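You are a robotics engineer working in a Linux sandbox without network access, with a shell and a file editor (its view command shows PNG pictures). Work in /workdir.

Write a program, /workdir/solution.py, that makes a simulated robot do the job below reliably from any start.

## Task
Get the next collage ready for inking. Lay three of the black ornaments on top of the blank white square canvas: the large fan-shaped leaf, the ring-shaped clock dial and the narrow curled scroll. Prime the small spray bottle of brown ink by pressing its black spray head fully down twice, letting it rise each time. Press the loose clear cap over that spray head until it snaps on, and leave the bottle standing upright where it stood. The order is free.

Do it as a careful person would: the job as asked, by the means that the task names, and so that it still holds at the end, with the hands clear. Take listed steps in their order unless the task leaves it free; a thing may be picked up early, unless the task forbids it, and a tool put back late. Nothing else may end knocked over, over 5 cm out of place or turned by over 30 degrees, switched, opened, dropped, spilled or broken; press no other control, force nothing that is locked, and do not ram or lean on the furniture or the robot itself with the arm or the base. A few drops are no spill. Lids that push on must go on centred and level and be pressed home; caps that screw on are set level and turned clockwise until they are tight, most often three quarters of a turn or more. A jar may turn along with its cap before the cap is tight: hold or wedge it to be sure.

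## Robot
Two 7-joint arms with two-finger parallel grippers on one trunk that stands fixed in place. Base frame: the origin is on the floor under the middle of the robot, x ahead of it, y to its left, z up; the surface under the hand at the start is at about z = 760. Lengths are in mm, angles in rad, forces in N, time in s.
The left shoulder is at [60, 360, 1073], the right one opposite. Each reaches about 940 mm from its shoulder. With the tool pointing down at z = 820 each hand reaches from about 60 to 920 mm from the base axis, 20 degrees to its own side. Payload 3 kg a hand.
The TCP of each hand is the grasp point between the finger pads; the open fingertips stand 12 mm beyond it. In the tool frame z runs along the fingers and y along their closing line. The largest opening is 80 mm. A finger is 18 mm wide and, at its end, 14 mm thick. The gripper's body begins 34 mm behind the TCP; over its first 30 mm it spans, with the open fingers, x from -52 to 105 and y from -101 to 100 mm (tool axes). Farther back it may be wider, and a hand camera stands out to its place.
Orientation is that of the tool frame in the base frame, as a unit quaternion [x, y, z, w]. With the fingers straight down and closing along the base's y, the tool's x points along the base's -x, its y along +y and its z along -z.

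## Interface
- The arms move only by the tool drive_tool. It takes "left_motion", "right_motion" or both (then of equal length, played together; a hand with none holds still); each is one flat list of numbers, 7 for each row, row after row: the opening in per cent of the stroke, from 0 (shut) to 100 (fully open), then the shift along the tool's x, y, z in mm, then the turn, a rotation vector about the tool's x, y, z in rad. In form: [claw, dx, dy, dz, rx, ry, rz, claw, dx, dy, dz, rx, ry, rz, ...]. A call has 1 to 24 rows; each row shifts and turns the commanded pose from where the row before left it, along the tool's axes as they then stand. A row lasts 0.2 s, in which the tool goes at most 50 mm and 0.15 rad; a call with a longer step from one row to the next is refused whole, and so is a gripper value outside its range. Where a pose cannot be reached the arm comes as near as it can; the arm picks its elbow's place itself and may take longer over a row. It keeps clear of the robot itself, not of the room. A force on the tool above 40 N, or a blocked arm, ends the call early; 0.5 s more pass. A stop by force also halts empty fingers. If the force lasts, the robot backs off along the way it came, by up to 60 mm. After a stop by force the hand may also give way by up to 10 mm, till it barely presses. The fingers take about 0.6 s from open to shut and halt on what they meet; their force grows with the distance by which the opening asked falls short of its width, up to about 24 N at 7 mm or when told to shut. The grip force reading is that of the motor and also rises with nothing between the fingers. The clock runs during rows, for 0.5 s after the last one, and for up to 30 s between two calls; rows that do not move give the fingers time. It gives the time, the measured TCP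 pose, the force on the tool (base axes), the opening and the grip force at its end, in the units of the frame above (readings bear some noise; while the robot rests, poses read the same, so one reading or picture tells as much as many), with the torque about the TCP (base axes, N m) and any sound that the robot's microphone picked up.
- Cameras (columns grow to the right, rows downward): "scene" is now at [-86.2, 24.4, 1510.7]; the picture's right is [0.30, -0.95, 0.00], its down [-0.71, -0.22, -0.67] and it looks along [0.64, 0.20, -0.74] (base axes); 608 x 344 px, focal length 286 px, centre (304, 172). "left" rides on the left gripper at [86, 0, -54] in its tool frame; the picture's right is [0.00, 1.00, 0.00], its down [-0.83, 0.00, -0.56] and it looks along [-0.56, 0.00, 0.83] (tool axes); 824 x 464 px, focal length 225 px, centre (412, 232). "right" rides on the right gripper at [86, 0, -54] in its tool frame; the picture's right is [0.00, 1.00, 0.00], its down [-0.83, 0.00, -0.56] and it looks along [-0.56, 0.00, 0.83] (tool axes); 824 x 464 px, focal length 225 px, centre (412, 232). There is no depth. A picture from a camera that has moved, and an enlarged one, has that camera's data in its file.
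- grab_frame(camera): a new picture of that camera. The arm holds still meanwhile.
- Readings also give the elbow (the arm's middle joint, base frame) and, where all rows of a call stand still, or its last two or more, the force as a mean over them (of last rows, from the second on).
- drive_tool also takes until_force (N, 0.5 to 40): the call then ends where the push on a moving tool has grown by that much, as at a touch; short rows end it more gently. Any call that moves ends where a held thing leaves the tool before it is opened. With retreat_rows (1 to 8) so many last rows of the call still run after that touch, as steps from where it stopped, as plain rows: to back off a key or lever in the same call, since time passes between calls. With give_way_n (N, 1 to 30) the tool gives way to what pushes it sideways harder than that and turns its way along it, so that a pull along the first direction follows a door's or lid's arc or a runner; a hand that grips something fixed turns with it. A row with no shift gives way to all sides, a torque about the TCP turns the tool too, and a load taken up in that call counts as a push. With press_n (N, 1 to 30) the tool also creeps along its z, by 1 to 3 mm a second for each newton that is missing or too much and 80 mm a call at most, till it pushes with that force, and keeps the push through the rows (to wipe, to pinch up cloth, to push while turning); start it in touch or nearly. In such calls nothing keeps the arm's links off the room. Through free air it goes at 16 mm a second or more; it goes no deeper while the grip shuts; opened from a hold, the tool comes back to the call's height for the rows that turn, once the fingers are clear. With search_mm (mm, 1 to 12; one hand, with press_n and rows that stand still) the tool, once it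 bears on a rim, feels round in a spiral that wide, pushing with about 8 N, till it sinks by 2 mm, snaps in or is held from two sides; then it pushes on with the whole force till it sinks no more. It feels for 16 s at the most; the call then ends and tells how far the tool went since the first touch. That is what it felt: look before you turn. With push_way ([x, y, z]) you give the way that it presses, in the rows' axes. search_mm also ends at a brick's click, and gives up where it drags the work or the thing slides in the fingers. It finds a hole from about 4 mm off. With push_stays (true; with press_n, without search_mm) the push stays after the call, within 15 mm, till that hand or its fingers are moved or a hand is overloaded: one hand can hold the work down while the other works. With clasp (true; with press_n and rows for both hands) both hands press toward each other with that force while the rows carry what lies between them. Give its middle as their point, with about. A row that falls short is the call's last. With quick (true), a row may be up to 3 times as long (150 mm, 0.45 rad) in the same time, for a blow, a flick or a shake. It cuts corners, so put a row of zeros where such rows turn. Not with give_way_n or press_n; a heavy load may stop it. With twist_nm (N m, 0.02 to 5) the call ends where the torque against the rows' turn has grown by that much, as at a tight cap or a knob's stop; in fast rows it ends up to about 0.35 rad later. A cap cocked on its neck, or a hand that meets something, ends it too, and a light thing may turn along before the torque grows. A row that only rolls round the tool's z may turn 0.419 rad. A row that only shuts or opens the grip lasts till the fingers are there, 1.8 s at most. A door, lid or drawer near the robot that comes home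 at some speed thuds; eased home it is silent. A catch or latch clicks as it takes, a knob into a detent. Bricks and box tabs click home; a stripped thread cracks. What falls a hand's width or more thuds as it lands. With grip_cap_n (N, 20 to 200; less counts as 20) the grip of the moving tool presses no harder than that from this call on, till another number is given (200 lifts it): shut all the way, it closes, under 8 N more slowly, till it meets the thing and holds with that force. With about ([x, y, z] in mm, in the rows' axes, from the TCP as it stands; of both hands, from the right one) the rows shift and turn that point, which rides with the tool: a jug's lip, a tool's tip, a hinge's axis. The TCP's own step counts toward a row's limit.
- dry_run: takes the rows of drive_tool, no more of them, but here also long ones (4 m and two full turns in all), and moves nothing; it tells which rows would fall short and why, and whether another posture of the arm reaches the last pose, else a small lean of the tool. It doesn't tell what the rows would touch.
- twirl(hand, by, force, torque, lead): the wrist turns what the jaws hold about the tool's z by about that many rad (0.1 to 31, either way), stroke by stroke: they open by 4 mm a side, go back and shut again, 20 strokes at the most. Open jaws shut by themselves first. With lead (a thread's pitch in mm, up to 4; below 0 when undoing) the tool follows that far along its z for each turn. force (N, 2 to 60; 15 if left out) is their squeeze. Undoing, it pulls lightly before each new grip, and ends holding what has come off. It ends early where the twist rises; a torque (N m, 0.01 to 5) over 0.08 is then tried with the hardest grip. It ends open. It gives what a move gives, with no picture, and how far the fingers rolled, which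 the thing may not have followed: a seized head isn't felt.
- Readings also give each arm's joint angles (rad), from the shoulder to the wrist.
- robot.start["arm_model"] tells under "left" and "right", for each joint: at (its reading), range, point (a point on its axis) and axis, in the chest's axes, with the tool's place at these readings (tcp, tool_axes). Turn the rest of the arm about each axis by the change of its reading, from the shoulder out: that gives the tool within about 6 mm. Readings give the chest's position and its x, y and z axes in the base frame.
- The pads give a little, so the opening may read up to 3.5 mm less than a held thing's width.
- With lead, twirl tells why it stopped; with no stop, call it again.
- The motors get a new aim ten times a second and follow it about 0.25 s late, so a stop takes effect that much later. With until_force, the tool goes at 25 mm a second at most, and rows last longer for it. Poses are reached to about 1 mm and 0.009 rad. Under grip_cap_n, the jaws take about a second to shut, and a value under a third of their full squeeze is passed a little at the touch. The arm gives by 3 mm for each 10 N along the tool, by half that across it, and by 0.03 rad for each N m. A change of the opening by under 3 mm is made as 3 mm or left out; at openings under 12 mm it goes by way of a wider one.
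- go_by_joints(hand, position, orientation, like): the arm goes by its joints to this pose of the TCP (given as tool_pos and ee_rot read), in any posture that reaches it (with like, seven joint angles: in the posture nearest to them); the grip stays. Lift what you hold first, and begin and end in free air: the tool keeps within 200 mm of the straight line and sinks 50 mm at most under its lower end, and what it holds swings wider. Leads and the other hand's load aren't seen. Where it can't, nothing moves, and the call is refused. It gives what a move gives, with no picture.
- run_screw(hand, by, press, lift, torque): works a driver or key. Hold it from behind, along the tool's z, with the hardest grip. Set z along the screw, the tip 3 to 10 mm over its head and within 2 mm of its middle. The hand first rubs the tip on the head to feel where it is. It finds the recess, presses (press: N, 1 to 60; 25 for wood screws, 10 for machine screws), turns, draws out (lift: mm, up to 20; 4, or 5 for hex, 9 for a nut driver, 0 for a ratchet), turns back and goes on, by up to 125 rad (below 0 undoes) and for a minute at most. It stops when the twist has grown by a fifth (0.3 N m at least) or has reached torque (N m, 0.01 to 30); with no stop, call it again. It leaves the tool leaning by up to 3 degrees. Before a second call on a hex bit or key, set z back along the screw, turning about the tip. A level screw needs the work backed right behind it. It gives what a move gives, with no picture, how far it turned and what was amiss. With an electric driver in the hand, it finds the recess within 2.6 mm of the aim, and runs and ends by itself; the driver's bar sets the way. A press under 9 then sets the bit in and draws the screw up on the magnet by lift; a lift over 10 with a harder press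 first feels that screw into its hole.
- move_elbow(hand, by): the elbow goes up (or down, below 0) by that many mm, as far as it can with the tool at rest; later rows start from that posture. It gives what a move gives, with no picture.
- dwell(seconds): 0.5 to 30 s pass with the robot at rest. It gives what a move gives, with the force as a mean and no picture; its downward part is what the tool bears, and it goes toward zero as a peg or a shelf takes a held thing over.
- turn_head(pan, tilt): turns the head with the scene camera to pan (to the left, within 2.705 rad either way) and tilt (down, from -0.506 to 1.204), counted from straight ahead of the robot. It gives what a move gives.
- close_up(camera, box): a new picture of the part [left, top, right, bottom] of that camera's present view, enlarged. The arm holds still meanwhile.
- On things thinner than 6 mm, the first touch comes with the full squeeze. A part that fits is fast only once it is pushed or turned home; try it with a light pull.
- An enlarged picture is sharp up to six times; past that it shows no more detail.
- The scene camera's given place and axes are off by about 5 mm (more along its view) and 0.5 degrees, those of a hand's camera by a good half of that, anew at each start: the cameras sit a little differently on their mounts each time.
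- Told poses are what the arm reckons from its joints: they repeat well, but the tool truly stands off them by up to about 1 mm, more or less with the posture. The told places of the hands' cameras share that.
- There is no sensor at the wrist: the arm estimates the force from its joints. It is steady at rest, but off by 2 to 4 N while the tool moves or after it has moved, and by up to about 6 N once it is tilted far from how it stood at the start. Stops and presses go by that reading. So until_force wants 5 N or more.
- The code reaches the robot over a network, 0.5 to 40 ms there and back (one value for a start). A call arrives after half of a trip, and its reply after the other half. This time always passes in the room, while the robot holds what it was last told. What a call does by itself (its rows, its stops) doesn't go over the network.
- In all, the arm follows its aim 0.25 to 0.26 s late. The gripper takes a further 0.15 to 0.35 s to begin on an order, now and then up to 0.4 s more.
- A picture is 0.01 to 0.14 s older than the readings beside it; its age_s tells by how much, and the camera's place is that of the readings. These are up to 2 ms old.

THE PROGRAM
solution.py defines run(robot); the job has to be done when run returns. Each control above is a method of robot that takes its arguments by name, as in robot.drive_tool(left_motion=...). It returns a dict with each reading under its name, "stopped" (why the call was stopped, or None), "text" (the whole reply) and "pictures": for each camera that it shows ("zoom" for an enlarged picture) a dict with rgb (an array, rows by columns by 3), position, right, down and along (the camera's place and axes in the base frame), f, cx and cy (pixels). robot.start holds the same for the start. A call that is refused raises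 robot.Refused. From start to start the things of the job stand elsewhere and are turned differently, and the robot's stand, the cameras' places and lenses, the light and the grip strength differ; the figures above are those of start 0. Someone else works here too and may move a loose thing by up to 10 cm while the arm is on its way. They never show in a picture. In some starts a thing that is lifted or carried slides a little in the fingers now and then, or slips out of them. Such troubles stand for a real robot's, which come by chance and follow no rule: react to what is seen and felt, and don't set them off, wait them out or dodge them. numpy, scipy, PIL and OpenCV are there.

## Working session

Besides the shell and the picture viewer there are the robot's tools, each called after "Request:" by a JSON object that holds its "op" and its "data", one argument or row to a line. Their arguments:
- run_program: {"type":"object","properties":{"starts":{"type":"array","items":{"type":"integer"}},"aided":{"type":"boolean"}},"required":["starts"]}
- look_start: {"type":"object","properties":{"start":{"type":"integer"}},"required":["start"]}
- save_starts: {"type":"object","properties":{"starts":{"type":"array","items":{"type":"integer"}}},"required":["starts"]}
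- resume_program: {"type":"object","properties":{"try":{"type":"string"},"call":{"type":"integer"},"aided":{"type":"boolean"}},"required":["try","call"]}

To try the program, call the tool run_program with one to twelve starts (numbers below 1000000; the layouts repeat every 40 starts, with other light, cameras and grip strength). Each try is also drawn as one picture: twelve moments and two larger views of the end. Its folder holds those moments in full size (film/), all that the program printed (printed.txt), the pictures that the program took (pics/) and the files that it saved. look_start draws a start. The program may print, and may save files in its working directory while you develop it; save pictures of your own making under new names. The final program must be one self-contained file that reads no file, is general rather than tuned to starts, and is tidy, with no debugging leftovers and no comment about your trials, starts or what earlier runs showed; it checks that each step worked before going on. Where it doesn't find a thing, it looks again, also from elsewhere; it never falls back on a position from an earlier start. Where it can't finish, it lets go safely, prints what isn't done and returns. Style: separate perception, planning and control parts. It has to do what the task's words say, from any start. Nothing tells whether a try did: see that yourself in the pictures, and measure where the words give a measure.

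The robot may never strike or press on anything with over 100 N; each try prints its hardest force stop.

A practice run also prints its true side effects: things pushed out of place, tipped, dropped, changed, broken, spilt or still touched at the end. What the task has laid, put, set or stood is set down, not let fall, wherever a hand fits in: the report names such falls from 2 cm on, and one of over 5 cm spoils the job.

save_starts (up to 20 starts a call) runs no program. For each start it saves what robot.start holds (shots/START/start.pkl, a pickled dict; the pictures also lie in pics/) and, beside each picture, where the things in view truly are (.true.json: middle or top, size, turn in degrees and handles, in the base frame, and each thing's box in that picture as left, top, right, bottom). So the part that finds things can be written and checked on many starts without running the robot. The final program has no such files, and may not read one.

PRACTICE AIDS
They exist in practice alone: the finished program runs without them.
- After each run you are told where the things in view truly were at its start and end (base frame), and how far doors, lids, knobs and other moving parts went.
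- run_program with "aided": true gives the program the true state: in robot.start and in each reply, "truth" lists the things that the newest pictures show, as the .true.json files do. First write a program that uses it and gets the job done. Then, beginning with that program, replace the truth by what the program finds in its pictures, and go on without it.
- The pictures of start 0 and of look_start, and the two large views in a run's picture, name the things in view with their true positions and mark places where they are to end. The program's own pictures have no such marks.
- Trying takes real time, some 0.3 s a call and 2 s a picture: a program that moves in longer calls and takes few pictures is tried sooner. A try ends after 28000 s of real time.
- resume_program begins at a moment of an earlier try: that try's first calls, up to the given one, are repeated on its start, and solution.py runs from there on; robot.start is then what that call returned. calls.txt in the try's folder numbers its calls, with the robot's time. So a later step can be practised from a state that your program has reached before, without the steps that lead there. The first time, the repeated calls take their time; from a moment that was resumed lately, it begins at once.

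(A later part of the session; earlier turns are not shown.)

View /workdir/runs/022_start12/film.png

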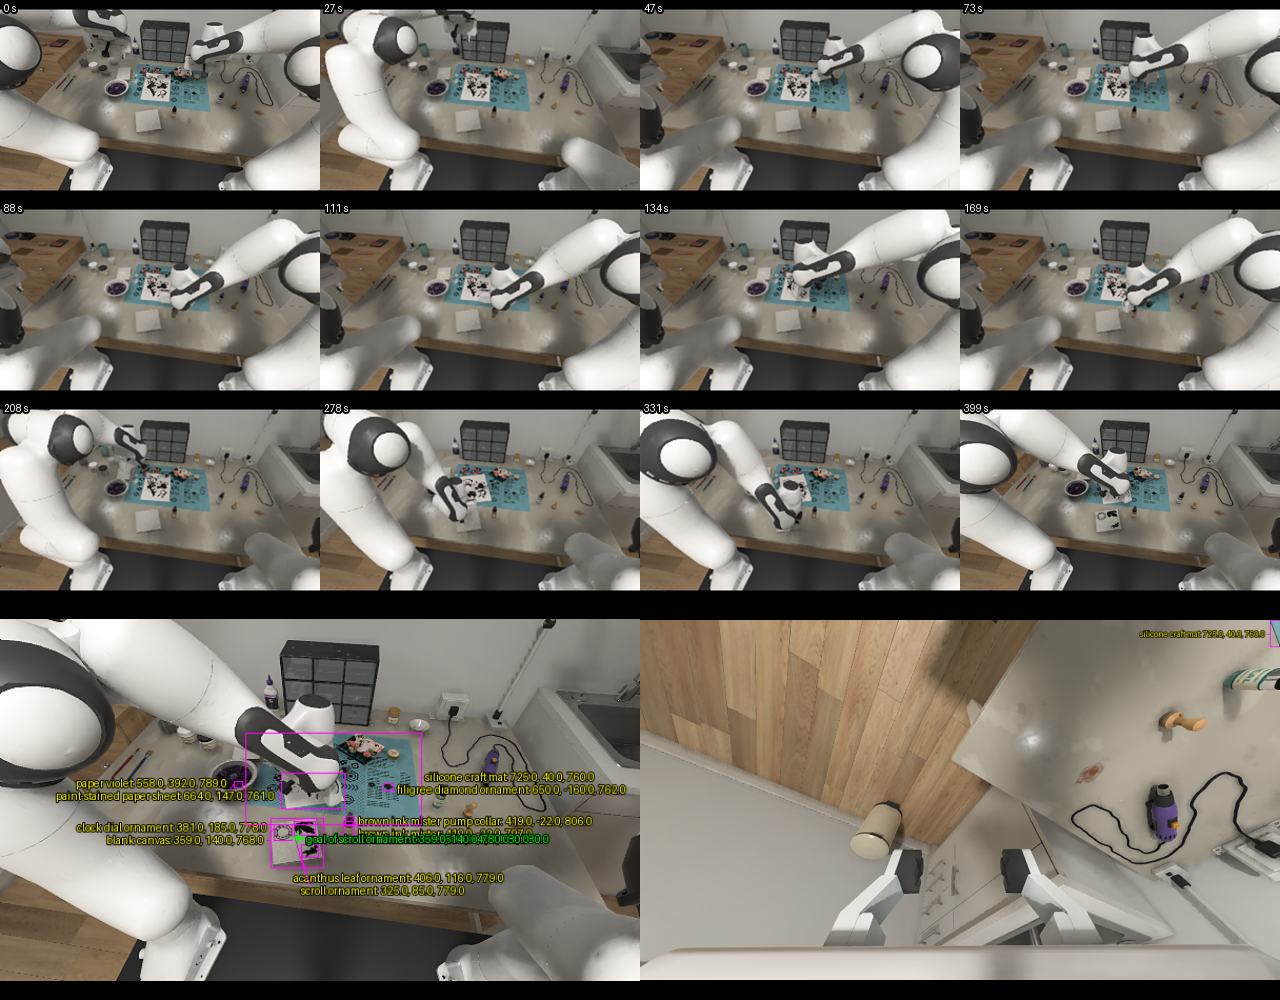

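```bash
cd /workdir && wc -l p/*.py && cat p/1_geom.py && cat p/2_perc.py
```

```text
  173 p/1_geom.py
  415 p/2_perc.py
  212 p/3_plan.py
  319 p/4_ctl.py
  320 p/5_job.py
   34 p/9_dev.py
 1473 total
"""Lays three ornaments on the canvas, primes the brown spray bottle and snaps its cap on."""

from collections import namedtuple
from functools import partial

import cv2
import numpy as np
from scipy import ndimage
from scipy.optimize import least_squares, minimize
from scipy.spatial.transform import Rotation

# ======================================================================
# Geometry (mm, rad, N; base frame unless said otherwise)
# ======================================================================

TABLE_Z = 760.0
WORK_AREA = np.array([170.0, -620.0]), np.array([960.0, 620.0])
CLEAR_Z = TABLE_Z + 170.0                           # with the TCP this high, the hand passes over everything

COLLAR_Z, COLLAR_RADIUS = TABLE_Z + 76.0, 13.2      # the widest black part of the bottle
SPIGOT_Z, SPIGOT_LENGTH = TABLE_Z + 88.0, 7.0       # the part that the cap slides onto
HEAD_Z, HEAD_RADIUS, HEAD_TRAVEL = TABLE_Z + 104.0, 7.2, 5.0
BOTTLE_RADIUS = 15.0
CAP_HEIGHT, CAP_RADIUS = 31.0, 11.2
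CAP_TOP_Z = TABLE_Z + CAP_HEIGHT - 1.0

TOOL_DOWN = np.diag([-1.0, 1.0, -1.0])
SHOULDERS = {"left": np.array([60.0, 360.0, 1073.0]), "right": np.array([60.0, -360.0, 1073.0])}
TIP, PAD, FINGER = 12.3, 18.0, 14.0                 # a finger's length beyond the TCP, its width and thickness
STROKE = 80.0


def turn(vector):
    return Rotation.from_rotvec(vector).as_matrix()


def turn2(angle):
    c, s = np.cos(angle), np.sin(angle)
    return np.array([[c, -s], [s, c]])


def heading(angle):
    return np.array([np.cos(angle), np.sin(angle)])


def wrap(angle):
    return (angle + np.pi) % (2 * np.pi) - np.pi


def at_height(xy, z):
    """Points of the plan (..., 2) lifted to the height z."""
    xy = np.asarray(xy, float)[..., :2]
    return np.concatenate([xy, np.broadcast_to(z, xy.shape[:-1])[..., None]], axis=-1)


def square(centre, half):
    return at_height(centre[:2] + half * np.array([[-1.0, -1.0], [-1.0, 1.0], [1.0, 1.0], [1.0, -1.0]]), centre[2])


class Pose:
    """A tool pose: the TCP, the heading that its camera looks along, and a lean off the vertical."""

    def __init__(self, point, yaw=0.0, lean=(0.0, 0.0)):
        self.point = np.array(point, float)
        self.yaw = float(yaw)
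        self.lean = np.array(lean, float)

    @classmethod
    def from_axes(cls, point, axes):
        swing = np.cross([0.0, 0.0, -1.0], axes[:, 2])
        size = np.linalg.norm(swing)
        swing = swing * (np.arctan2(size, -axes[2, 2]) / size if size > 1e-9 else 0.0)
        flat = turn(-swing) @ axes @ TOOL_DOWN
        return cls(point, np.arctan2(flat[1, 0], flat[0, 0]), swing[:2])

    @classmethod
    def pitched(cls, point, yaw, pitch):
        """A pose that leans about the closing line of the fingers."""
        return cls(point, yaw, pitch * heading(yaw + np.pi / 2))

    @property
    def axes(self):
        return turn([*self.lean, 0.0]) @ turn([0.0, 0.0, self.yaw]) @ TOOL_DOWN

    def moved(self, shift):
        return Pose(self.point + shift, self.yaw, self.lean)

    def raised(self, by):
        return self.moved([0.0, 0.0, by])

    def at_z(self, z):
        return Pose(at_height(self.point, z), self.yaw, self.lean)

    def toward(self, other, share):
        return Pose(self.point + share * (other.point - self.point),
                    self.yaw + share * (other.yaw - self.yaw),
                    self.lean + share * (other.lean - self.lean))


class Patch:
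    """A rectangle of the plan as a raster: rows run along x, columns along y."""

    def __init__(self, low, high, step):
        self.low, self.step = np.array(low, float), float(step)
        self.shape = tuple(np.round((np.array(high) - self.low) / step).astype(int) + 1)

    @classmethod
    def around(cls, centre, half, step):
        return cls(np.array(centre[:2]) - half, np.array(centre[:2]) + half, step)

    def points(self):
        return self.to_plan(np.stack(np.indices(self.shape), axis=-1))

    def to_plan(self, cells):
        return self.low + np.asarray(cells) * self.step

    def to_cells(self, xy):
        return (np.asarray(xy)[..., :2] - self.low) / self.step

    def sample(self, raster, xy, outside=0.0):
        cells = np.moveaxis(self.to_cells(xy), -1, 0)
        return ndimage.map_coordinates(raster, cells, order=1, cval=outside)

    def fill(self, outline):
        raster = np.zeros(self.shape, np.uint8)
        corners = np.round(self.to_cells(outline)[:, ::-1] * 16).astype(np.int32)
        return cv2.fillPoly(raster, [corners], 1, shift=4).astype(bool)


class View:
    """A picture with its camera. The columns of axes are the picture's right, its down and its line of sight."""

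    def __init__(self, rgb, position, axes, focal, centre):
        self.rgb, self.position, self.axes = rgb, np.array(position, float), np.array(axes, float)
        self.focal, self.centre = float(focal), np.array(centre, float)

    @classmethod
    def from_picture(cls, picture):
        axes = np.column_stack([picture["right"], picture["down"], picture["along"]])
        return cls(picture["rgb"], picture["position"], Rotation.from_matrix(axes).as_matrix(),
                   picture["f"], (picture["cx"], picture["cy"]))

    def corrected(self, mount_error):
        """The view with its camera shifted and turned (six numbers, in the camera's own axes)."""
        return View(self.rgb, self.position + self.axes @ mount_error[:3],
                    self.axes @ turn(mount_error[3:]), self.focal, self.centre)

    def project(self, points):
        local = (np.asarray(points, float) - self.position) @ self.axes
        return self.centre + self.focal * local[..., :2] / np.maximum(local[..., 2:], 1e-3)

    def on_plane(self, pixels, z):
        rays = at_height((np.asarray(pixels, float) - self.centre) / self.focal, 1.0) @ self.axes.T
        return self.position[:2] + rays[..., :2] * ((z - self.position[2]) / rays[..., 2:])

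    def slide_to(self, points, z):
        """Where the lines of sight through these points meet the level plane z."""
        rays = np.asarray(points, float) - self.position
        return self.position[:2] + rays[..., :2] * ((z - self.position[2]) / rays[..., 2:])

    def sees(self, points, border=1.0):
        pixels = self.project(points)
        return np.all((pixels > border) & (pixels < np.array(self.rgb.shape[1::-1]) - border), axis=-1)

    def plan(self, patch, z):
        """The picture as it would lie on the level plane z, and where it covers the patch."""
        points = at_height(patch.points(), z)
        pixels = (self.project(points) - 0.5).astype(np.float32)
        source = self.rgb.astype(np.float32)
        shrink = np.median(np.linalg.norm(np.diff(pixels[:, patch.shape[1] // 2], axis=0), axis=-1))
        if shrink > 1.5:
            source = cv2.GaussianBlur(source, (0, 0), min(0.4 * shrink, 5.0))
        return cv2.remap(source, pixels, None, cv2.INTER_LINEAR, borderMode=cv2.BORDER_REPLICATE), self.sees(points)


# ======================================================================
# Perception
# ======================================================================

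def grey(rgb):
    return rgb @ np.array([0.3, 0.5, 0.2], np.float32)


def blur(raster, sigma):
    return cv2.GaussianBlur(raster, (0, 0), sigma)


def fit_mount_error(views, spot):
    """How a hand camera really sits on its mount, from several views of one flat, patterned spot.

    Returns its shift and turn, or None if too little is matched.
    """
    patch = Patch.around(spot, 150.0, 0.35)
    sift = cv2.SIFT_create(3000)
    features = []
    for view in views:
        image, seen = view.plan(patch, TABLE_Z)
        mask = cv2.erode(seen.astype(np.uint8), np.ones((15, 15)))
        keys, codes = sift.detectAndCompute(grey(image).astype(np.uint8), mask)
        features.append((patch.to_plan(np.array([key.pt[::-1] for key in keys]).reshape(-1, 2)), codes))
    pairs = []
    for i in range(len(views)):
        for j in range(i):
            (first, first_codes), (second, second_codes) = features[i], features[j]
            if min(len(first), len(second)) < 20:
                continue
            near = (np.linalg.norm(first[:, None] - second[None], axis=-1) < 20.0).astype(np.uint8)
            matches = cv2.BFMatcher().knnMatch(first_codes, second_codes, k=2, mask=near)
            good = np.array([(m[0].queryIdx, m[0].trainIdx) for m in matches
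                             if len(m) == 2 and m[0].distance < 0.6 * m[1].distance]).reshape(-1, 2)
            if len(good) >= 20:
                pairs.append((i, views[i].project(at_height(first[good[:, 0]], TABLE_Z)),
                              j, views[j].project(at_height(second[good[:, 1]], TABLE_Z))))
    if len(pairs) < 4:
        return None

    def gaps(error):
        fixed = [view.corrected(error) for view in views]
        return np.concatenate([fixed[i].on_plane(a, spot[2]) - fixed[j].on_plane(b, spot[2]) for i, a, j, b in pairs])

    spread = np.array([3.0, 3.0, 3.0, 0.005, 0.005, 0.005])
    error = np.zeros(6)
    for scale in (3.0, 0.4):
        error = least_squares(lambda guess: np.concatenate([gaps(guess).ravel(), guess / spread]), error,
                              loss="cauchy", f_scale=scale, x_scale=spread).x
    log('calib', error, len(gaps(error)), np.median(np.linalg.norm(gaps(error), axis=-1)))  #DEV
    return error if np.median(np.linalg.norm(gaps(error), axis=-1)) < 1.0 else None


def black_plastic(image, seen, step):
    """How much each place looks like black plastic, from 0 to 1. Ink is as dark, but browner."""
    smooth = blur(image, max(0.3 / step, 0.7))
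    level = grey(smooth)
    light = seen & (level >= np.percentile(level[seen], 70))
    neutral = light & (smooth[..., 0] > 0.85 * smooth[..., 2])
    if neutral.sum() > 0.05 * light.sum():
        white = np.median(smooth[neutral], axis=0)
    else:
        white = np.full(3, np.median(smooth[light].max(axis=-1)), np.float32)
    shade = smooth / np.maximum(white, 1.0)
    dark = np.clip((0.5 - shade.max(axis=-1)) / 0.22, 0, 1)
    warmth = (shade[..., 0] - shade[..., 2]) / (shade.mean(axis=-1) + 0.05)
    plastic = dark * np.interp(warmth, [-0.45, -0.22, -0.02, 0.19], [0, 1, 1, 0]).astype(np.float32) * seen
    strongest = ndimage.maximum_filter(blur(plastic, 2.0 / step), int(50 / step))
    return np.minimum(plastic / np.maximum(0.9 * strongest, 0.3), 1.0)


def dark_lines(image, seen, step, width):
    """Dark lines as complex numbers of size below 1, whose angle is twice that of the line's normal."""
    level = blur(np.log(grey(image) + 25.0), 0.4 * width / step)
    xx, yy, xy = (cv2.Sobel(level, cv2.CV_32F, dy, dx) / 4 for dx, dy in ((2, 0), (0, 2), (1, 1)))
    bend = (xx - yy + 2j * xy) * (width / step) ** 2
    return bend / (abs(bend) + 0.25) * seen


def circle(radius, count=72):
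    return radius * heading(np.linspace(0, 2 * np.pi, count, endpoint=False)).T


def densify(outline, step):
    """Evenly spaced points along a closed outline."""
    closed = np.vstack([outline, outline[:1]])
    run = np.concatenate([[0], np.cumsum(np.linalg.norm(np.diff(closed, axis=0), axis=1))])
    along = np.arange(0, run[-1], step)
    return np.column_stack([np.interp(along, run, closed[:, k]) for k in (0, 1)])


def signed_distance(mask, step):
    """Distance to the edge of a mask in mm, below zero inside it."""
    return step * (ndimage.distance_transform_edt(~mask) - ndimage.distance_transform_edt(mask))


class Shape:
    """A flat ornament: its outline about its centre of mass, and the parts that must all show.

    A part is a set of weighted probes on the ornament and just off it.
    """

    def __init__(self, name, outline, thickness, least, rings=()):
        self.name, self.thickness, self.least, self.round = name, thickness, least, bool(rings)
        self.outline = np.array(outline, float)
        self.rim = densify(self.outline, 1.0)
        self.parts = [self.ring_probes(radius) for radius in rings] or [self.outline_probes()]

    @staticmethod
    def weighted(*groups):
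        return (np.vstack([points for points, _ in groups]),
                np.concatenate([np.full(len(points), share / len(points)) for points, share in groups]))

    def ring_probes(self, radius):
        probes, weights = self.weighted((circle(radius), 0.6), (circle(radius - 2.4), -0.2), (circle(radius + 2.4), -0.2))
        return probes, weights * np.exp(-2j * np.arctan2(probes[:, 1], probes[:, 0]))

    def outline_probes(self):
        patch = Patch.around((0, 0), 48.0, 0.25)
        depth = signed_distance(patch.fill(self.outline), patch.step)[::4, ::4]
        points = patch.points()[::4, ::4]
        return self.weighted((points[abs(depth + 1.2) < 0.5], 0.65), (points[abs(depth - 1.4) < 0.5], -1.0),
                             (points[::3, ::3][depth[::3, ::3] < -2.0], 0.35))

    def variants(self):
        """The ways it may show in a plan: turned, face down or, for a ring, tipped."""
        if self.round:
            return [np.eye(2)] + [turn2(a) @ np.diag([squash, 1.0]) @ turn2(-a)
                                  for squash in (1.07, 0.93, 0.86, 0.79, 0.72) for a in np.arange(12) * np.pi / 12]
        return [turn2(a) @ np.diag([1.0, side]) for side in (1, -1) for a in np.arange(60) * np.pi / 30]

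    def evidence(self, view, patch, z):
        """The map of a view that the probes are weighed on."""
        image, seen = view.plan(patch, z)
        if seen.sum() < 400:
            return np.zeros(patch.shape, np.float32)
        if not self.round:
            return black_plastic(image, seen, patch.step)
        no_darker_than_plastic = np.maximum(image, 0.3 * np.percentile(grey(image)[seen], 70))
        return dark_lines(no_darker_than_plastic, seen, patch.step, 2.4)


LEAF = Shape("leaf", [
    (-33.3, 2), (-28, -11.5), (-22, -12.5), (-14.5, -7), (-12.5, 8), (-10, -11), (-6.8, -15), (-7, -23.5),
    (-0.5, -26), (2.5, -32.5), (5, -36), (6, -39), (9.5, -40.5), (13, -38.5), (12, -34), (13.5, -31),
    (17.5, -30), (19.5, -27.5), (19.5, -21), (17, -18.5), (18, -13), (9.5, 2), (22.5, -10.5), (33, -10.5),
    (35, -3), (31, 9), (15.5, 15.5), (-3.5, 27), (-9.5, 29), (-14.5, 30), (-20, 29.5), (-27.5, 19.5),
    (-29, 10)], thickness=5.0, least=0.55)
SCROLL = Shape("scroll", [
    (-30.5, 13.5), (-30, 11), (-27, 9.5), (-25, 12), (-25, 14.5), (-21.5, 15.5), (-19, 12.5), (-14, 7),
    (-17.5, 1), (-19, 4), (-21.5, 4), (-23.5, 1), (-22, -2), (-20, -3.5), (-12.5, -3.5), (-10.5, -4.5),
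    (-8.5, -7.5), (-5.5, -9), (-2.5, -13), (1, -14), (3.5, -17), (7, -18), (10.5, -17.5), (14, -14),
    (13, -8), (16, -7), (20, -9), (23, -9), (25.5, -7.5), (29.5, -1), (28, 1.5), (25.5, 1), (23.5, 3),
    (17, 3.5), (15.5, 2), (13.5, -2), (13.5, 3), (10.5, 7), (7, 8), (3.5, 6), (0.5, 5.5), (-3.5, 11),
    (-14.5, 17.5), (-20, 18.5), (-23.5, 18)], thickness=4.0, least=0.55)
DIAL = Shape("dial", circle(28.8), thickness=3.0, least=0.3, rings=(19.2, 27.5))
SHAPES = (DIAL, LEAF, SCROLL)


class Ornament:
    """A shape as it lies: centre, turn in the plan (face down, it is mirrored), tip and how well it matched."""

    def __init__(self, shape, centre, spin, tip=(0.0, 0.0), match=0.0):
        self.shape, self.centre, self.spin = shape, np.array(centre, float), np.array(spin)
        self.tip, self.match = np.array(tip, float), match

    def place(self, points):
        return self.centre + at_height(points @ self.spin.T, 0.0) @ turn([*self.tip, 0.0]).T

    @property
    def rim(self):
        return self.place(self.shape.rim)

    def nudged(self, by):
        return Ornament(self.shape, self.centre + by[:3], turn2(by[3]) @ self.spin, self.tip + by[4:6], self.match)


def correlate(raster, step, probes, weights):
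    """The real part of the weighted sum over the probes, for each place that they may be centred on."""
    half = int(abs(probes).max() / step) + 2
    kernel = np.zeros((2 * half + 1, 2 * half + 1), np.complex64)
    cells = probes / step + half
    base = np.floor(cells).astype(int)
    for corner in ((0, 0), (0, 1), (1, 0), (1, 1)):
        np.add.at(kernel, tuple((base + corner).T), weights * np.prod(1 - abs(cells - base - corner), axis=1))

    def run_filter(part):
        return cv2.filter2D(part(raster).astype(np.float32), -1, part(kernel).copy(), borderType=cv2.BORDER_CONSTANT)

    return run_filter(np.real) - run_filter(np.imag) if np.iscomplexobj(raster) else run_filter(np.real)


def peaks(score, patch, apart, count):
    """The highest local maxima of a map, as (score, cell)."""
    top = (score == ndimage.maximum_filter(score, int(2 * apart / patch.step) | 1)) & (score > 0.01)
    cells = sorted(map(tuple, np.argwhere(top)), key=lambda cell: -score[cell])
    return [(float(score[cell]), cell) for cell in cells[:count]]


def match_shape(shape, raster, patch, every, count):
    """The best places of a shape in its map of evidence, as (score, centre, variant)."""
    raster = ndimage.gaussian_filter(raster, 0.3 * every)[::every, ::every]
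    variants = shape.variants()
    best, which = np.full(raster.shape, -1.0, np.float32), np.zeros(raster.shape, int)
    for k, variant in enumerate(variants):
        score = np.min([correlate(raster, every * patch.step, probes @ variant.T, weights)
                        for probes, weights in shape.parts], axis=0)
        which[score > best] = k
        best = np.maximum(best, score)
    return [(score, patch.to_plan(every * np.array(cell)), variants[which[cell]])
            for score, cell in peaks(best, patch, 15.0 / every, count)]


def footprint(view, z, step):
    """The part of the work area that a view covers on the level plane z."""
    height, width = view.rgb.shape[:2]
    corners = view.on_plane([(0, 0), (width, 0), (0, height), (width, height)], z)
    low = np.clip(corners.min(axis=0), *WORK_AREA)
    return Patch(low, np.maximum(np.clip(corners.max(axis=0), *WORK_AREA), low + 30.0), step)


def search_ornament(shape, view):
    """Likely places of an ornament in a wide view, as (score, centre)."""
    z = TABLE_Z + 3.0
    patch = footprint(view, z, 0.6)
    return [(score, at_height(centre, z))
            for score, centre, _ in match_shape(shape, shape.evidence(view, patch, z), patch, 2, 4)]


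def locate_ornament(shape, views, near, half):
    """The pose of an ornament in space from close views, of which the first looks straight down on it."""
    z = near[2]
    patch = Patch.around(near, half, 0.3)
    maps = [shape.evidence(view, patch, z) for view in views]
    found = match_shape(shape, maps[0], patch, 3, 1)
    if not found:
        return None
    _, centre, variant = found[0]

    def agreement(ornament, rasters, combine=np.mean):
        return combine([(patch.sample(raster, view.slide_to(ornament.place(probes), z)) @ weights).real
                        for view, raster in zip(views, rasters) for probes, weights in shape.parts])

    def on_sight_line(height, tip):
        return Ornament(shape, at_height(views[0].slide_to(at_height(centre, z), height), height),
                        np.eye(2) if shape.round else variant, tip)

    soft = [ndimage.gaussian_filter(raster, 2.0) for raster in maps]
    ornament = on_sight_line(z, (0, 0))
    free = [0, 1] if shape.round else [0, 1, 3]
    if len(views) > 1:
        tips = [(0, 0)] + [size * heading(a) for size in (0.12, 0.24, 0.36, 0.48) for a in np.arange(12) * np.pi / 6]
        ornament = max((on_sight_line(height, tip) for height in TABLE_Z + np.arange(1, 48, 2.5)
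                        for tip in (tips if shape.round else tips[:1])), key=lambda guess: agreement(guess, soft))
        free += [2, 4, 5]
    steps = np.diag([1.0, 1.0, 1.5, 0.04, 0.06, 0.06])[free]
    for rasters in (soft, maps):
        fit = minimize(lambda u: -agreement(ornament.nudged(u @ steps), rasters), np.zeros(len(free)),
                       method="Nelder-Mead", options=dict(
                           initial_simplex=np.eye(len(free) + 1, len(free)), xatol=0.03, fatol=1e-4))
        ornament = ornament.nudged(fit.x @ steps)
    ornament.match = agreement(ornament, maps[:1], np.min)
    return ornament


def merge(candidates, apart=25.0):
    """Candidates (score, place), the best first, without those that lie next to a better one."""
    kept = []
    for score, place in sorted(candidates, key=lambda candidate: -candidate[0]):
        if all(np.linalg.norm(place - other) > apart for _, other in kept):
            kept.append((score, place))
    return kept


def edges(image, seen, step, sigma, faint):
    """Edges as complex numbers (x + iy) of size below 1 that point to the brighter side."""
    level = blur(np.log(grey(image) + 10.0), sigma / step)
    slope = (cv2.Sobel(level, cv2.CV_32F, 0, 1) + 1j * cv2.Sobel(level, cv2.CV_32F, 1, 0)) / (8 * step)
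    return slope / (abs(slope) + faint) * seen


def locate_disc(view, near, radius, half):
    """Centre, radius and match of a dark disc at the height of near, from a view straight down on it."""
    patch = Patch.around(near, half + radius + 3.0, 0.2)
    field = edges(*view.plan(patch, near[2]), patch.step, 0.3, 0.08)
    unit = circle(1.0)
    weights = (unit[:, 0] - 1j * unit[:, 1]) / len(unit)
    _, cell, size = max((*peaks(correlate(field, patch.step, size * unit, weights) + 1.0, patch, 5.0, 1)[0], size)
                        for size in radius + np.array([-0.5, 0.0, 0.5]))
    start = np.array([*patch.to_plan(cell), size])
    fit = minimize(lambda u: -(patch.sample(field, u[:2] + u[2] * unit) @ weights).real, start, method="Nelder-Mead",
                   options=dict(initial_simplex=start + 0.3 * np.eye(4, 3), xatol=0.01, fatol=1e-5))
    return at_height(fit.x[:2], near[2]), fit.x[2], -fit.fun


class Canvas:
    """The square canvas: the centre of its top and the turn of its sides."""

    HALF, TOP = 75.0, TABLE_Z + 17.0
    RIM = densify(square(np.zeros(3), HALF)[:, :2], 3.0)
    INWARD = -np.sign(RIM) * (abs(RIM) > HALF - 0.01)

    def __init__(self, centre, angle, match=0.0):
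        self.centre, self.angle, self.match = at_height(centre, self.TOP), angle, match

    @classmethod
    def probes(cls, angle):
        return cls.RIM @ turn2(angle).T, (cls.INWARD @ turn2(angle).T @ [1, -1j]) / len(cls.RIM)

    def margin(self, points):
        """How far points lie inside its edge."""
        return self.HALF - abs((points[..., :2] - self.centre[:2]) @ turn2(self.angle)).max(axis=-1)


def match_canvas(views, patch, count):
    """The best places of a bright square of the canvas's size in these views."""
    plans = [view.plan(patch, Canvas.TOP) for view in views]
    field = sum(edges(image, seen, patch.step, 1.5, 0.02) for image, seen in plans)
    field = field / np.maximum(sum(seen.astype(int) for _, seen in plans), 1)
    angles = np.radians(np.arange(0, 90, 2))
    scores = np.array([correlate(field, patch.step, *Canvas.probes(angle)) for angle in angles])
    return [Canvas(patch.to_plan(cell), angles[scores.argmax(axis=0)[cell]], score)
            for score, cell in peaks(scores.max(axis=0), patch, 60.0, count)]


def search_canvas(views):
    return [(canvas.match, canvas.centre) for canvas in match_canvas(views, Patch(*WORK_AREA, 1.5), 3)]


def locate_canvas(view, near):
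    found = match_canvas([view], Patch.around(near, 220.0, 1.0), 1)
    return found[0] if found else None


def against_clutter(field, patch, radius, order, floor):
    """How well a field of edges (order 1) or lines (order 2) follows a circle, against the clutter around it."""
    clutter = np.sqrt(blur(abs(field).astype(np.float32) ** 2, 12.0 / patch.step)) + floor
    unit = circle(1.0, 48)
    return np.maximum(correlate(field, patch.step, radius * unit, (unit @ [1, -1j]) ** order / len(unit)), 0) / clutter


def roundness(view, patch, z, radius):
    """How well the edge of a dark level disc shows at each place."""
    return against_clutter(edges(*view.plan(patch, z), patch.step, 0.9, 0.5), patch, radius, 1, 0.003)


def colour_share(view, patch, z, test, radius):
    """The share of the plan round each place, at the height z, whose colour passes a test."""
    image, seen = view.plan(patch, z)
    shade = blur(image, 0.8 / patch.step) / max(np.percentile(view.rgb.max(axis=-1), 75), 1.0)
    return blur((test(*np.moveaxis(shade, -1, 0)) & seen).astype(np.float32), radius / patch.step)


def is_black(red, green, blue):
    return (np.maximum(red, blue) < 0.45) & (abs(red - green) < 0.07)


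def is_brown(red, green, blue):
    return (red > 1.35 * green) & (red > 1.45 * blue) & (red > 0.2)


def brown_ink(view, patch):
    """How plainly brown ink shows below the collar of a bottle that stands at each place, from 0 to 1."""
    shares = [colour_share(view, patch, TABLE_Z + height, is_brown, 8.0) for height in (5, 20, 35, 50)]
    return np.minimum(np.mean(shares, axis=0) / 0.08, 1.0)


def search_bottle(view):
    """Likely places of the bottle: a round black collar and head over brown ink."""
    patch = footprint(view, COLLAR_Z, 0.8)
    black = np.min([colour_share(view, patch, z, is_black, 4.0) for z in (COLLAR_Z, COLLAR_Z + 14.0)], axis=0)
    shape = roundness(view, patch, COLLAR_Z, COLLAR_RADIUS) + roundness(view, patch, HEAD_Z - 1.0, HEAD_RADIUS)
    score = black * shape * (0.2 + 0.8 * brown_ink(view, patch))
    return [(value, at_height(patch.to_plan(cell), COLLAR_Z)) for value, cell in peaks(score, patch, 20.0, 3)]


def search_cap(view):
    """Likely places of the clear cap: round edges and a thin dark rim, with the table showing through."""
    patch = footprint(view, CAP_TOP_Z, 0.7)
    image, seen = view.plan(patch, CAP_TOP_Z)
    shape = roundness(view, patch, CAP_TOP_Z, CAP_RADIUS) + roundness(view, patch, TABLE_Z + 1.0, CAP_RADIUS)
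    rim = against_clutter(dark_lines(image, seen, patch.step, 2.2), patch, CAP_RADIUS - 0.6, 2, 0.01)
    level = grey(image)
    darkest = ndimage.minimum_filter(blur(level, 1.5), int(2 * CAP_RADIUS / patch.step))
    clear = np.interp(darkest / np.maximum(blur(level, 30.0), 1.0), [0.3, 0.6], [0.3, 1.0])
    return [(score, at_height(patch.to_plan(cell), CAP_TOP_Z))
            for score, cell in peaks(clear * np.sqrt(shape * rim), patch, 15.0, 3)]


def locate_band(view, near, radii, sign, spread):
    """Centre and match of a level ring, pale (sign 1) or dark (-1), from the arc of it that faces the camera."""
    patch = Patch.around(near, radii[1] + 6.0, 0.1)
    field = edges(*view.plan(patch, near[2]), patch.step, 0.15, 0.15)
    toward = view.position - near
    unit = heading(np.arctan2(toward[1], toward[0]) + np.linspace(-spread, spread, 60)).T
    probes = np.vstack([radius * unit for radius in radii])
    weights = np.concatenate([way * sign * (unit @ [1, -1j]) for way in (1, -1)]) / len(probes)
    score = correlate(field, patch.step, probes, weights) * (np.linalg.norm(patch.points() - near[:2], axis=-1) < 4.5)
    start = patch.to_plan(np.unravel_index(score.argmax(), score.shape))
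    fit = minimize(lambda centre: -(patch.sample(field, centre + probes) @ weights).real, start, method="Nelder-Mead",
                   options=dict(initial_simplex=start + 0.1 * np.eye(3, 2), xatol=0.005, fatol=1e-6))
    return at_height(fit.x, near[2]), -fit.fun


def locate_mouth(view, near):
    """The mouth of the held cap, which shows pale against the black pump."""
    return locate_band(view, near, (10.5, 11.58), 1, 1.05)


def locate_seat(view, near):
    """The dark ring round the spigot that the cap comes to sit on."""
    return locate_band(view, at_height(near, SPIGOT_Z - SPIGOT_LENGTH), (10.3, 12.9), -1, 1.3)
```

```bash
cd /workdir && cat p/3_plan.py
```

```text
# ======================================================================
# Planning
# ======================================================================

Grip = namedtuple("Grip", "middle angle width cost")
Pick = namedtuple("Pick", "side pose pitch width opening rim")

YAWS = np.radians(np.arange(0, 360, 10))
PITCHES = (0.0, -0.12, 0.12, -0.24, 0.24)


def shortfall(room, wanted, least):
    """A cost that is 0 with all the room that is wanted, grows to 1, and is forbidding under the least."""
    return np.clip((wanted - room) / (wanted - least), 0, None) + 20.0 * (room < least)


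def azimuth(side, points):
    away = np.asarray(points) - SHOULDERS[side]
    return np.arctan2(away[..., 1], away[..., 0])


def middle_yaw(side, points):
    """The heading of a hand at these points that has its last joint in the middle of its range."""
    return azimuth(side, points) + (-np.pi / 4 if side == "left" else np.pi / 4)


def wound(side, pose):
    """The pose with its heading counted the way round that the wrist can turn."""
    middle = middle_yaw(side, pose.point)
    return Pose(pose.point, middle + wrap(pose.yaw - middle), pose.lean)


def reach(side, pose, points=None):
    """The room to spare, in mm, when an arm takes this pose, or its orientation at the given points."""
    points = pose.point if points is None else points
    along = pose.axes[:, 2]
    arm = points - 207.0 * along - SHOULDERS[side]
    height = arm @ along
    radius = np.linalg.norm(arm - np.multiply.outer(height, along), axis=-1) - 88.0
    stretched = 719.0 - np.hypot(radius, height)
    folded = np.minimum(np.hypot(radius, np.maximum(arm[..., 2], 0.0)) - 190.0, radius - 120.0)
    twisted = 150.0 * (2.65 - abs(wrap(pose.yaw - middle_yaw(side, points))))
    crossed = np.linalg.norm((points - SHOULDERS[side] * [1, -1, 1])[..., :2], axis=-1) - 360.0
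    return np.min([stretched, folded, twisted, crossed], axis=0)


def bottle_gap(bottle, pose, points=None):
    """The gap between the bottle and the hand in this pose, or in its orientation at the given points."""
    points = pose.point if points is None else points
    if bottle is None:
        return np.full(points.shape[:-1], np.inf)
    axis = at_height(np.tile(bottle[:2], (7, 1)), np.linspace(TABLE_Z, HEAD_Z, 7))
    local = (axis - points[..., None, :]) @ pose.axes
    boxes = (([-52, -101, -300], [105, 101, -34]), ([-35, -66, -34], [35, 66, TIP]))
    return np.min([np.linalg.norm(local - np.clip(local, low, high), axis=-1).min(axis=-1)
                   for low, high in boxes], axis=0) - BOTTLE_RADIUS


def tip_depth(pitch):
    """How far the lowest corner of the fingers lies under the TCP."""
    return TIP * np.cos(pitch) + PAD / 2 * abs(np.sin(pitch))


def finger_prints(width, opening):
    """Points of the plan that the fingers sweep between these openings, ahead and to the left of the TCP."""
    across = np.linspace(width / 2 + 1.0, opening / 2 + FINGER, 6)
    return np.array([(ahead, side * left) for ahead in np.linspace(-PAD / 2, PAD / 2, 5)
                     for left in across for side in (-1, 1)])


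def pinch(rim, angle, offset):
    """Where flat pads meet an outline from both sides, and by how much their contacts miss each other."""
    local = rim @ turn2(angle)
    strip = local[abs(local[:, 0] - offset) <= PAD / 2]
    low, high = strip[:, 1].min(), strip[:, 1].max()
    one, other = strip[strip[:, 1] < low + 0.7, 0], strip[strip[:, 1] > high - 0.7, 0]
    return low, high, max(one.min() - other.max(), other.min() - one.max(), 0.0)


def grips_of(shape):
    """For each direction, the pinch of a shape that is the least upset by a small error."""
    hull = densify(cv2.convexHull(shape.rim.astype(np.float32))[:, 0], 1.0)
    grips = []
    for angle in np.radians(np.arange(0, 180, 5)):
        options = []
        for offset in np.arange(-10.0, 11.0, 2.0):
            low, high, _ = pinch(shape.rim, angle, offset)
            near = np.array([pinch(rim, angle, offset + error) for rim in (shape.rim, hull) for error in (-3, 3)])
            cost = (abs(near[:, :2] - [low, high]).max() / 1.5 + 8 * near[:, 2].mean() / (high - low)
                    + abs(offset) / 10 + (high - low) / 25)
            options.append(Grip(turn2(angle) @ [offset, (low + high) / 2], angle, high - low, cost))
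        grips.append(min(options, key=lambda grip: grip.cost))
    best = min(grip.cost for grip in grips)
    return [grip._replace(cost=grip.cost - best) for grip in grips
            if grip.width < STROKE - 11.0 and grip.cost < best + 3.0]


class Floor:
    """The free room in the plan round a place, between the ornaments that lie there."""

    def __init__(self, centre, ornaments):
        self.patch = Patch.around(centre, 160.0, 1.0)
        taken = np.zeros(self.patch.shape, bool)
        taken[0, 0] = True
        for ornament in ornaments:
            taken |= self.patch.fill(cv2.convexHull(ornament.rim[:, :2].astype(np.float32))[:, 0])
        self.distance = signed_distance(taken, self.patch.step)

    def gap(self, points):
        return self.patch.sample(self.distance, points, outside=100.0).min(axis=-1)


def plan_place(pick, canvas, others, bottle, spacing=3.0):
    """The cost and pose of the best place on the canvas for a held ornament, as far into a corner as is safe."""
    floor = Floor(canvas.centre, others)
    steps = np.arange(-51.0, 52.0, spacing)
    slots = np.stack(np.meshgrid(steps, steps), axis=-1).reshape(-1, 2)
    points = at_height(canvas.centre[:2] + slots @ turn2(canvas.angle).T, Canvas.TOP + tip_depth(pick.pitch))
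    fingers = finger_prints(pick.width, pick.width + 8.0)
    options = []
    for yaw in YAWS:
        pose = Pose.pitched(np.zeros(3), yaw, pick.pitch)
        rim = points[:, None, :2] + pick.rim[::5] @ turn2(yaw).T
        margin = canvas.margin(rim).min(axis=-1)
        inside = margin > 2.0
        if not inside.any():
            continue
        here, rim = points[inside], rim[inside]
        cost = (2 * shortfall(margin[inside], 9.0, 3.0) + 2 * shortfall(floor.gap(rim), 8.0, 2.0)
                + shortfall(floor.gap(here[:, None, :2] + fingers @ turn2(yaw).T), 6.0, 1.5)
                + 2 * shortfall(reach(pick.side, pose, here), 35.0, 3.0)
                + 2 * shortfall(bottle_gap(bottle, pose, here), 30.0, 5.0)
                + 1.0 - np.linalg.norm(rim.mean(axis=1) - canvas.centre[:2], axis=-1) / 50.0
                + 0.03 * abs(wrap(yaw - pick.pose.yaw)))
        options.append((cost.min(), pose.moved(here[cost.argmin()])))
    return min(options, key=lambda option: option[0])


def plan_pick(ornament, canvas, others, bottle, failed, at_work):
    """The choice of arm, grip and lean that best carries an ornament to the canvas.

    Grips like those in failed are avoided, and the arm that is at work is preferred.
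    """
    floor = Floor(ornament.centre, others)
    groups = {}
    for grip in grips_of(ornament.shape):
        middle = ornament.place(grip.middle[None])[0]
        ahead = ornament.spin @ heading(grip.angle)
        opening = min(grip.width + 10.0, STROKE)
        for yaw in np.arctan2(ahead[1], ahead[0]) + np.array([0.0, np.pi]):
            fingers = middle[:2] + finger_prints(grip.width, opening) @ turn2(yaw).T
            cost = (grip.cost + 2 * shortfall(floor.gap(fingers), 8.0, 0.5)
                    + 12.0 * max(abs(ornament.tip @ heading(yaw)) - 0.05, 0.0)
                    + sum(2.0 for other in failed if abs(np.sin(yaw - other.pose.yaw)) < 0.3))
            rim = (ornament.rim[:, :2] - middle[:2]) @ turn2(yaw)
            for pitch in PITCHES:
                pose = Pose.pitched(middle, yaw, pitch).raised(tip_depth(pitch) - ornament.shape.thickness / 2)
                for side in SHOULDERS:
                    total = (cost + 7.0 * abs(pitch) + 2 * shortfall(reach(side, pose), 35.0, 3.0)
                             + 2 * shortfall(bottle_gap(bottle, pose), 30.0, 5.0) + 0.3 * (side != at_work)
                             + 0.03 * abs(wrap(yaw - middle_yaw(side, middle))))
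                    pick = Pick(side, pose, pitch, grip.width, opening, rim)
                    groups.setdefault((side, pitch), []).append((total, pick))
    best = (np.inf, None)
    for cost, pick in sorted((min(group, key=lambda o: o[0]) for group in groups.values()), key=lambda o: o[0]):
        if cost < best[0]:
            best = min(best, (cost + plan_place(pick, canvas, others, bottle, 6.0)[0], pick), key=lambda o: o[0])
    return best[1]


def lies_well(ornament, canvas, others):
    """Whether an ornament lies flat and wholly on the canvas, and on none of the others."""
    log('  lies', ornament.centre[2] - Canvas.TOP, np.linalg.norm(ornament.tip), canvas.margin(ornament.rim).min(), Floor(ornament.centre, others).gap(ornament.rim))  #DEV
    return (abs(ornament.centre[2] - Canvas.TOP) < 7.0 and np.linalg.norm(ornament.tip) < 0.09
            and canvas.margin(ornament.rim).min() > 0.0 and Floor(ornament.centre, others).gap(ornament.rim) > -1.5)


def plan_cap_pick(side, cap, bottle):
    """The pose that grips the standing cap near its top with the hand clear of the bottle."""
    def cost(option):
        pose, pitch = option
        return (4.0 * abs(pitch) + shortfall(reach(side, pose), 40.0, 5.0)
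                + shortfall(reach(side, pose, at_height(bottle, SPIGOT_Z + 20.0)), 40.0, 5.0)
                + 2 * shortfall(bottle_gap(bottle, pose), 35.0, 2.0))

    poses = [(Pose.pitched(at_height(cap, TABLE_Z + CAP_HEIGHT - 6.0), yaw, pitch), pitch)
             for yaw in YAWS for pitch in (0.0, -0.2, -0.4, -0.6)]
    return min(poses, key=cost)[0]


def plan_route(side, start, goal):
    """Poses from start to goal that swing round the shoulder, and so never come too near it."""
    goal = wound(side, goal)
    angles = azimuth(side, [start.point, goal.point])
    radii = np.linalg.norm((np.array([start.point, goal.point]) - SHOULDERS[side])[:, :2], axis=1)
    length = np.hypot(radii.max() * (angles[1] - angles[0]), radii[1] - radii[0])
    count = int(max(length / 43.0, abs(goal.yaw - start.yaw) / 0.135)) + 1
    route = []
    for share in np.arange(1, count + 1) / count:
        pose = start.toward(goal, share)
        pose.point[:2] = SHOULDERS[side][:2] + radii @ [1 - share, share] * heading(angles @ [1 - share, share])
        route.append(pose)
    return route


def plan_carry_height(side, start, goal, bottle):
    """A low height to carry an ornament at, or the clear height where the way leads past the bottle."""
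    low = max(TABLE_Z + 70.0, start.point[2] + 25.0)
    route = plan_route(side, start.at_z(low), goal.at_z(low))
    return low if min(bottle_gap(bottle, pose) for pose in route) > 25.0 else CLEAR_Z - 20.0
```

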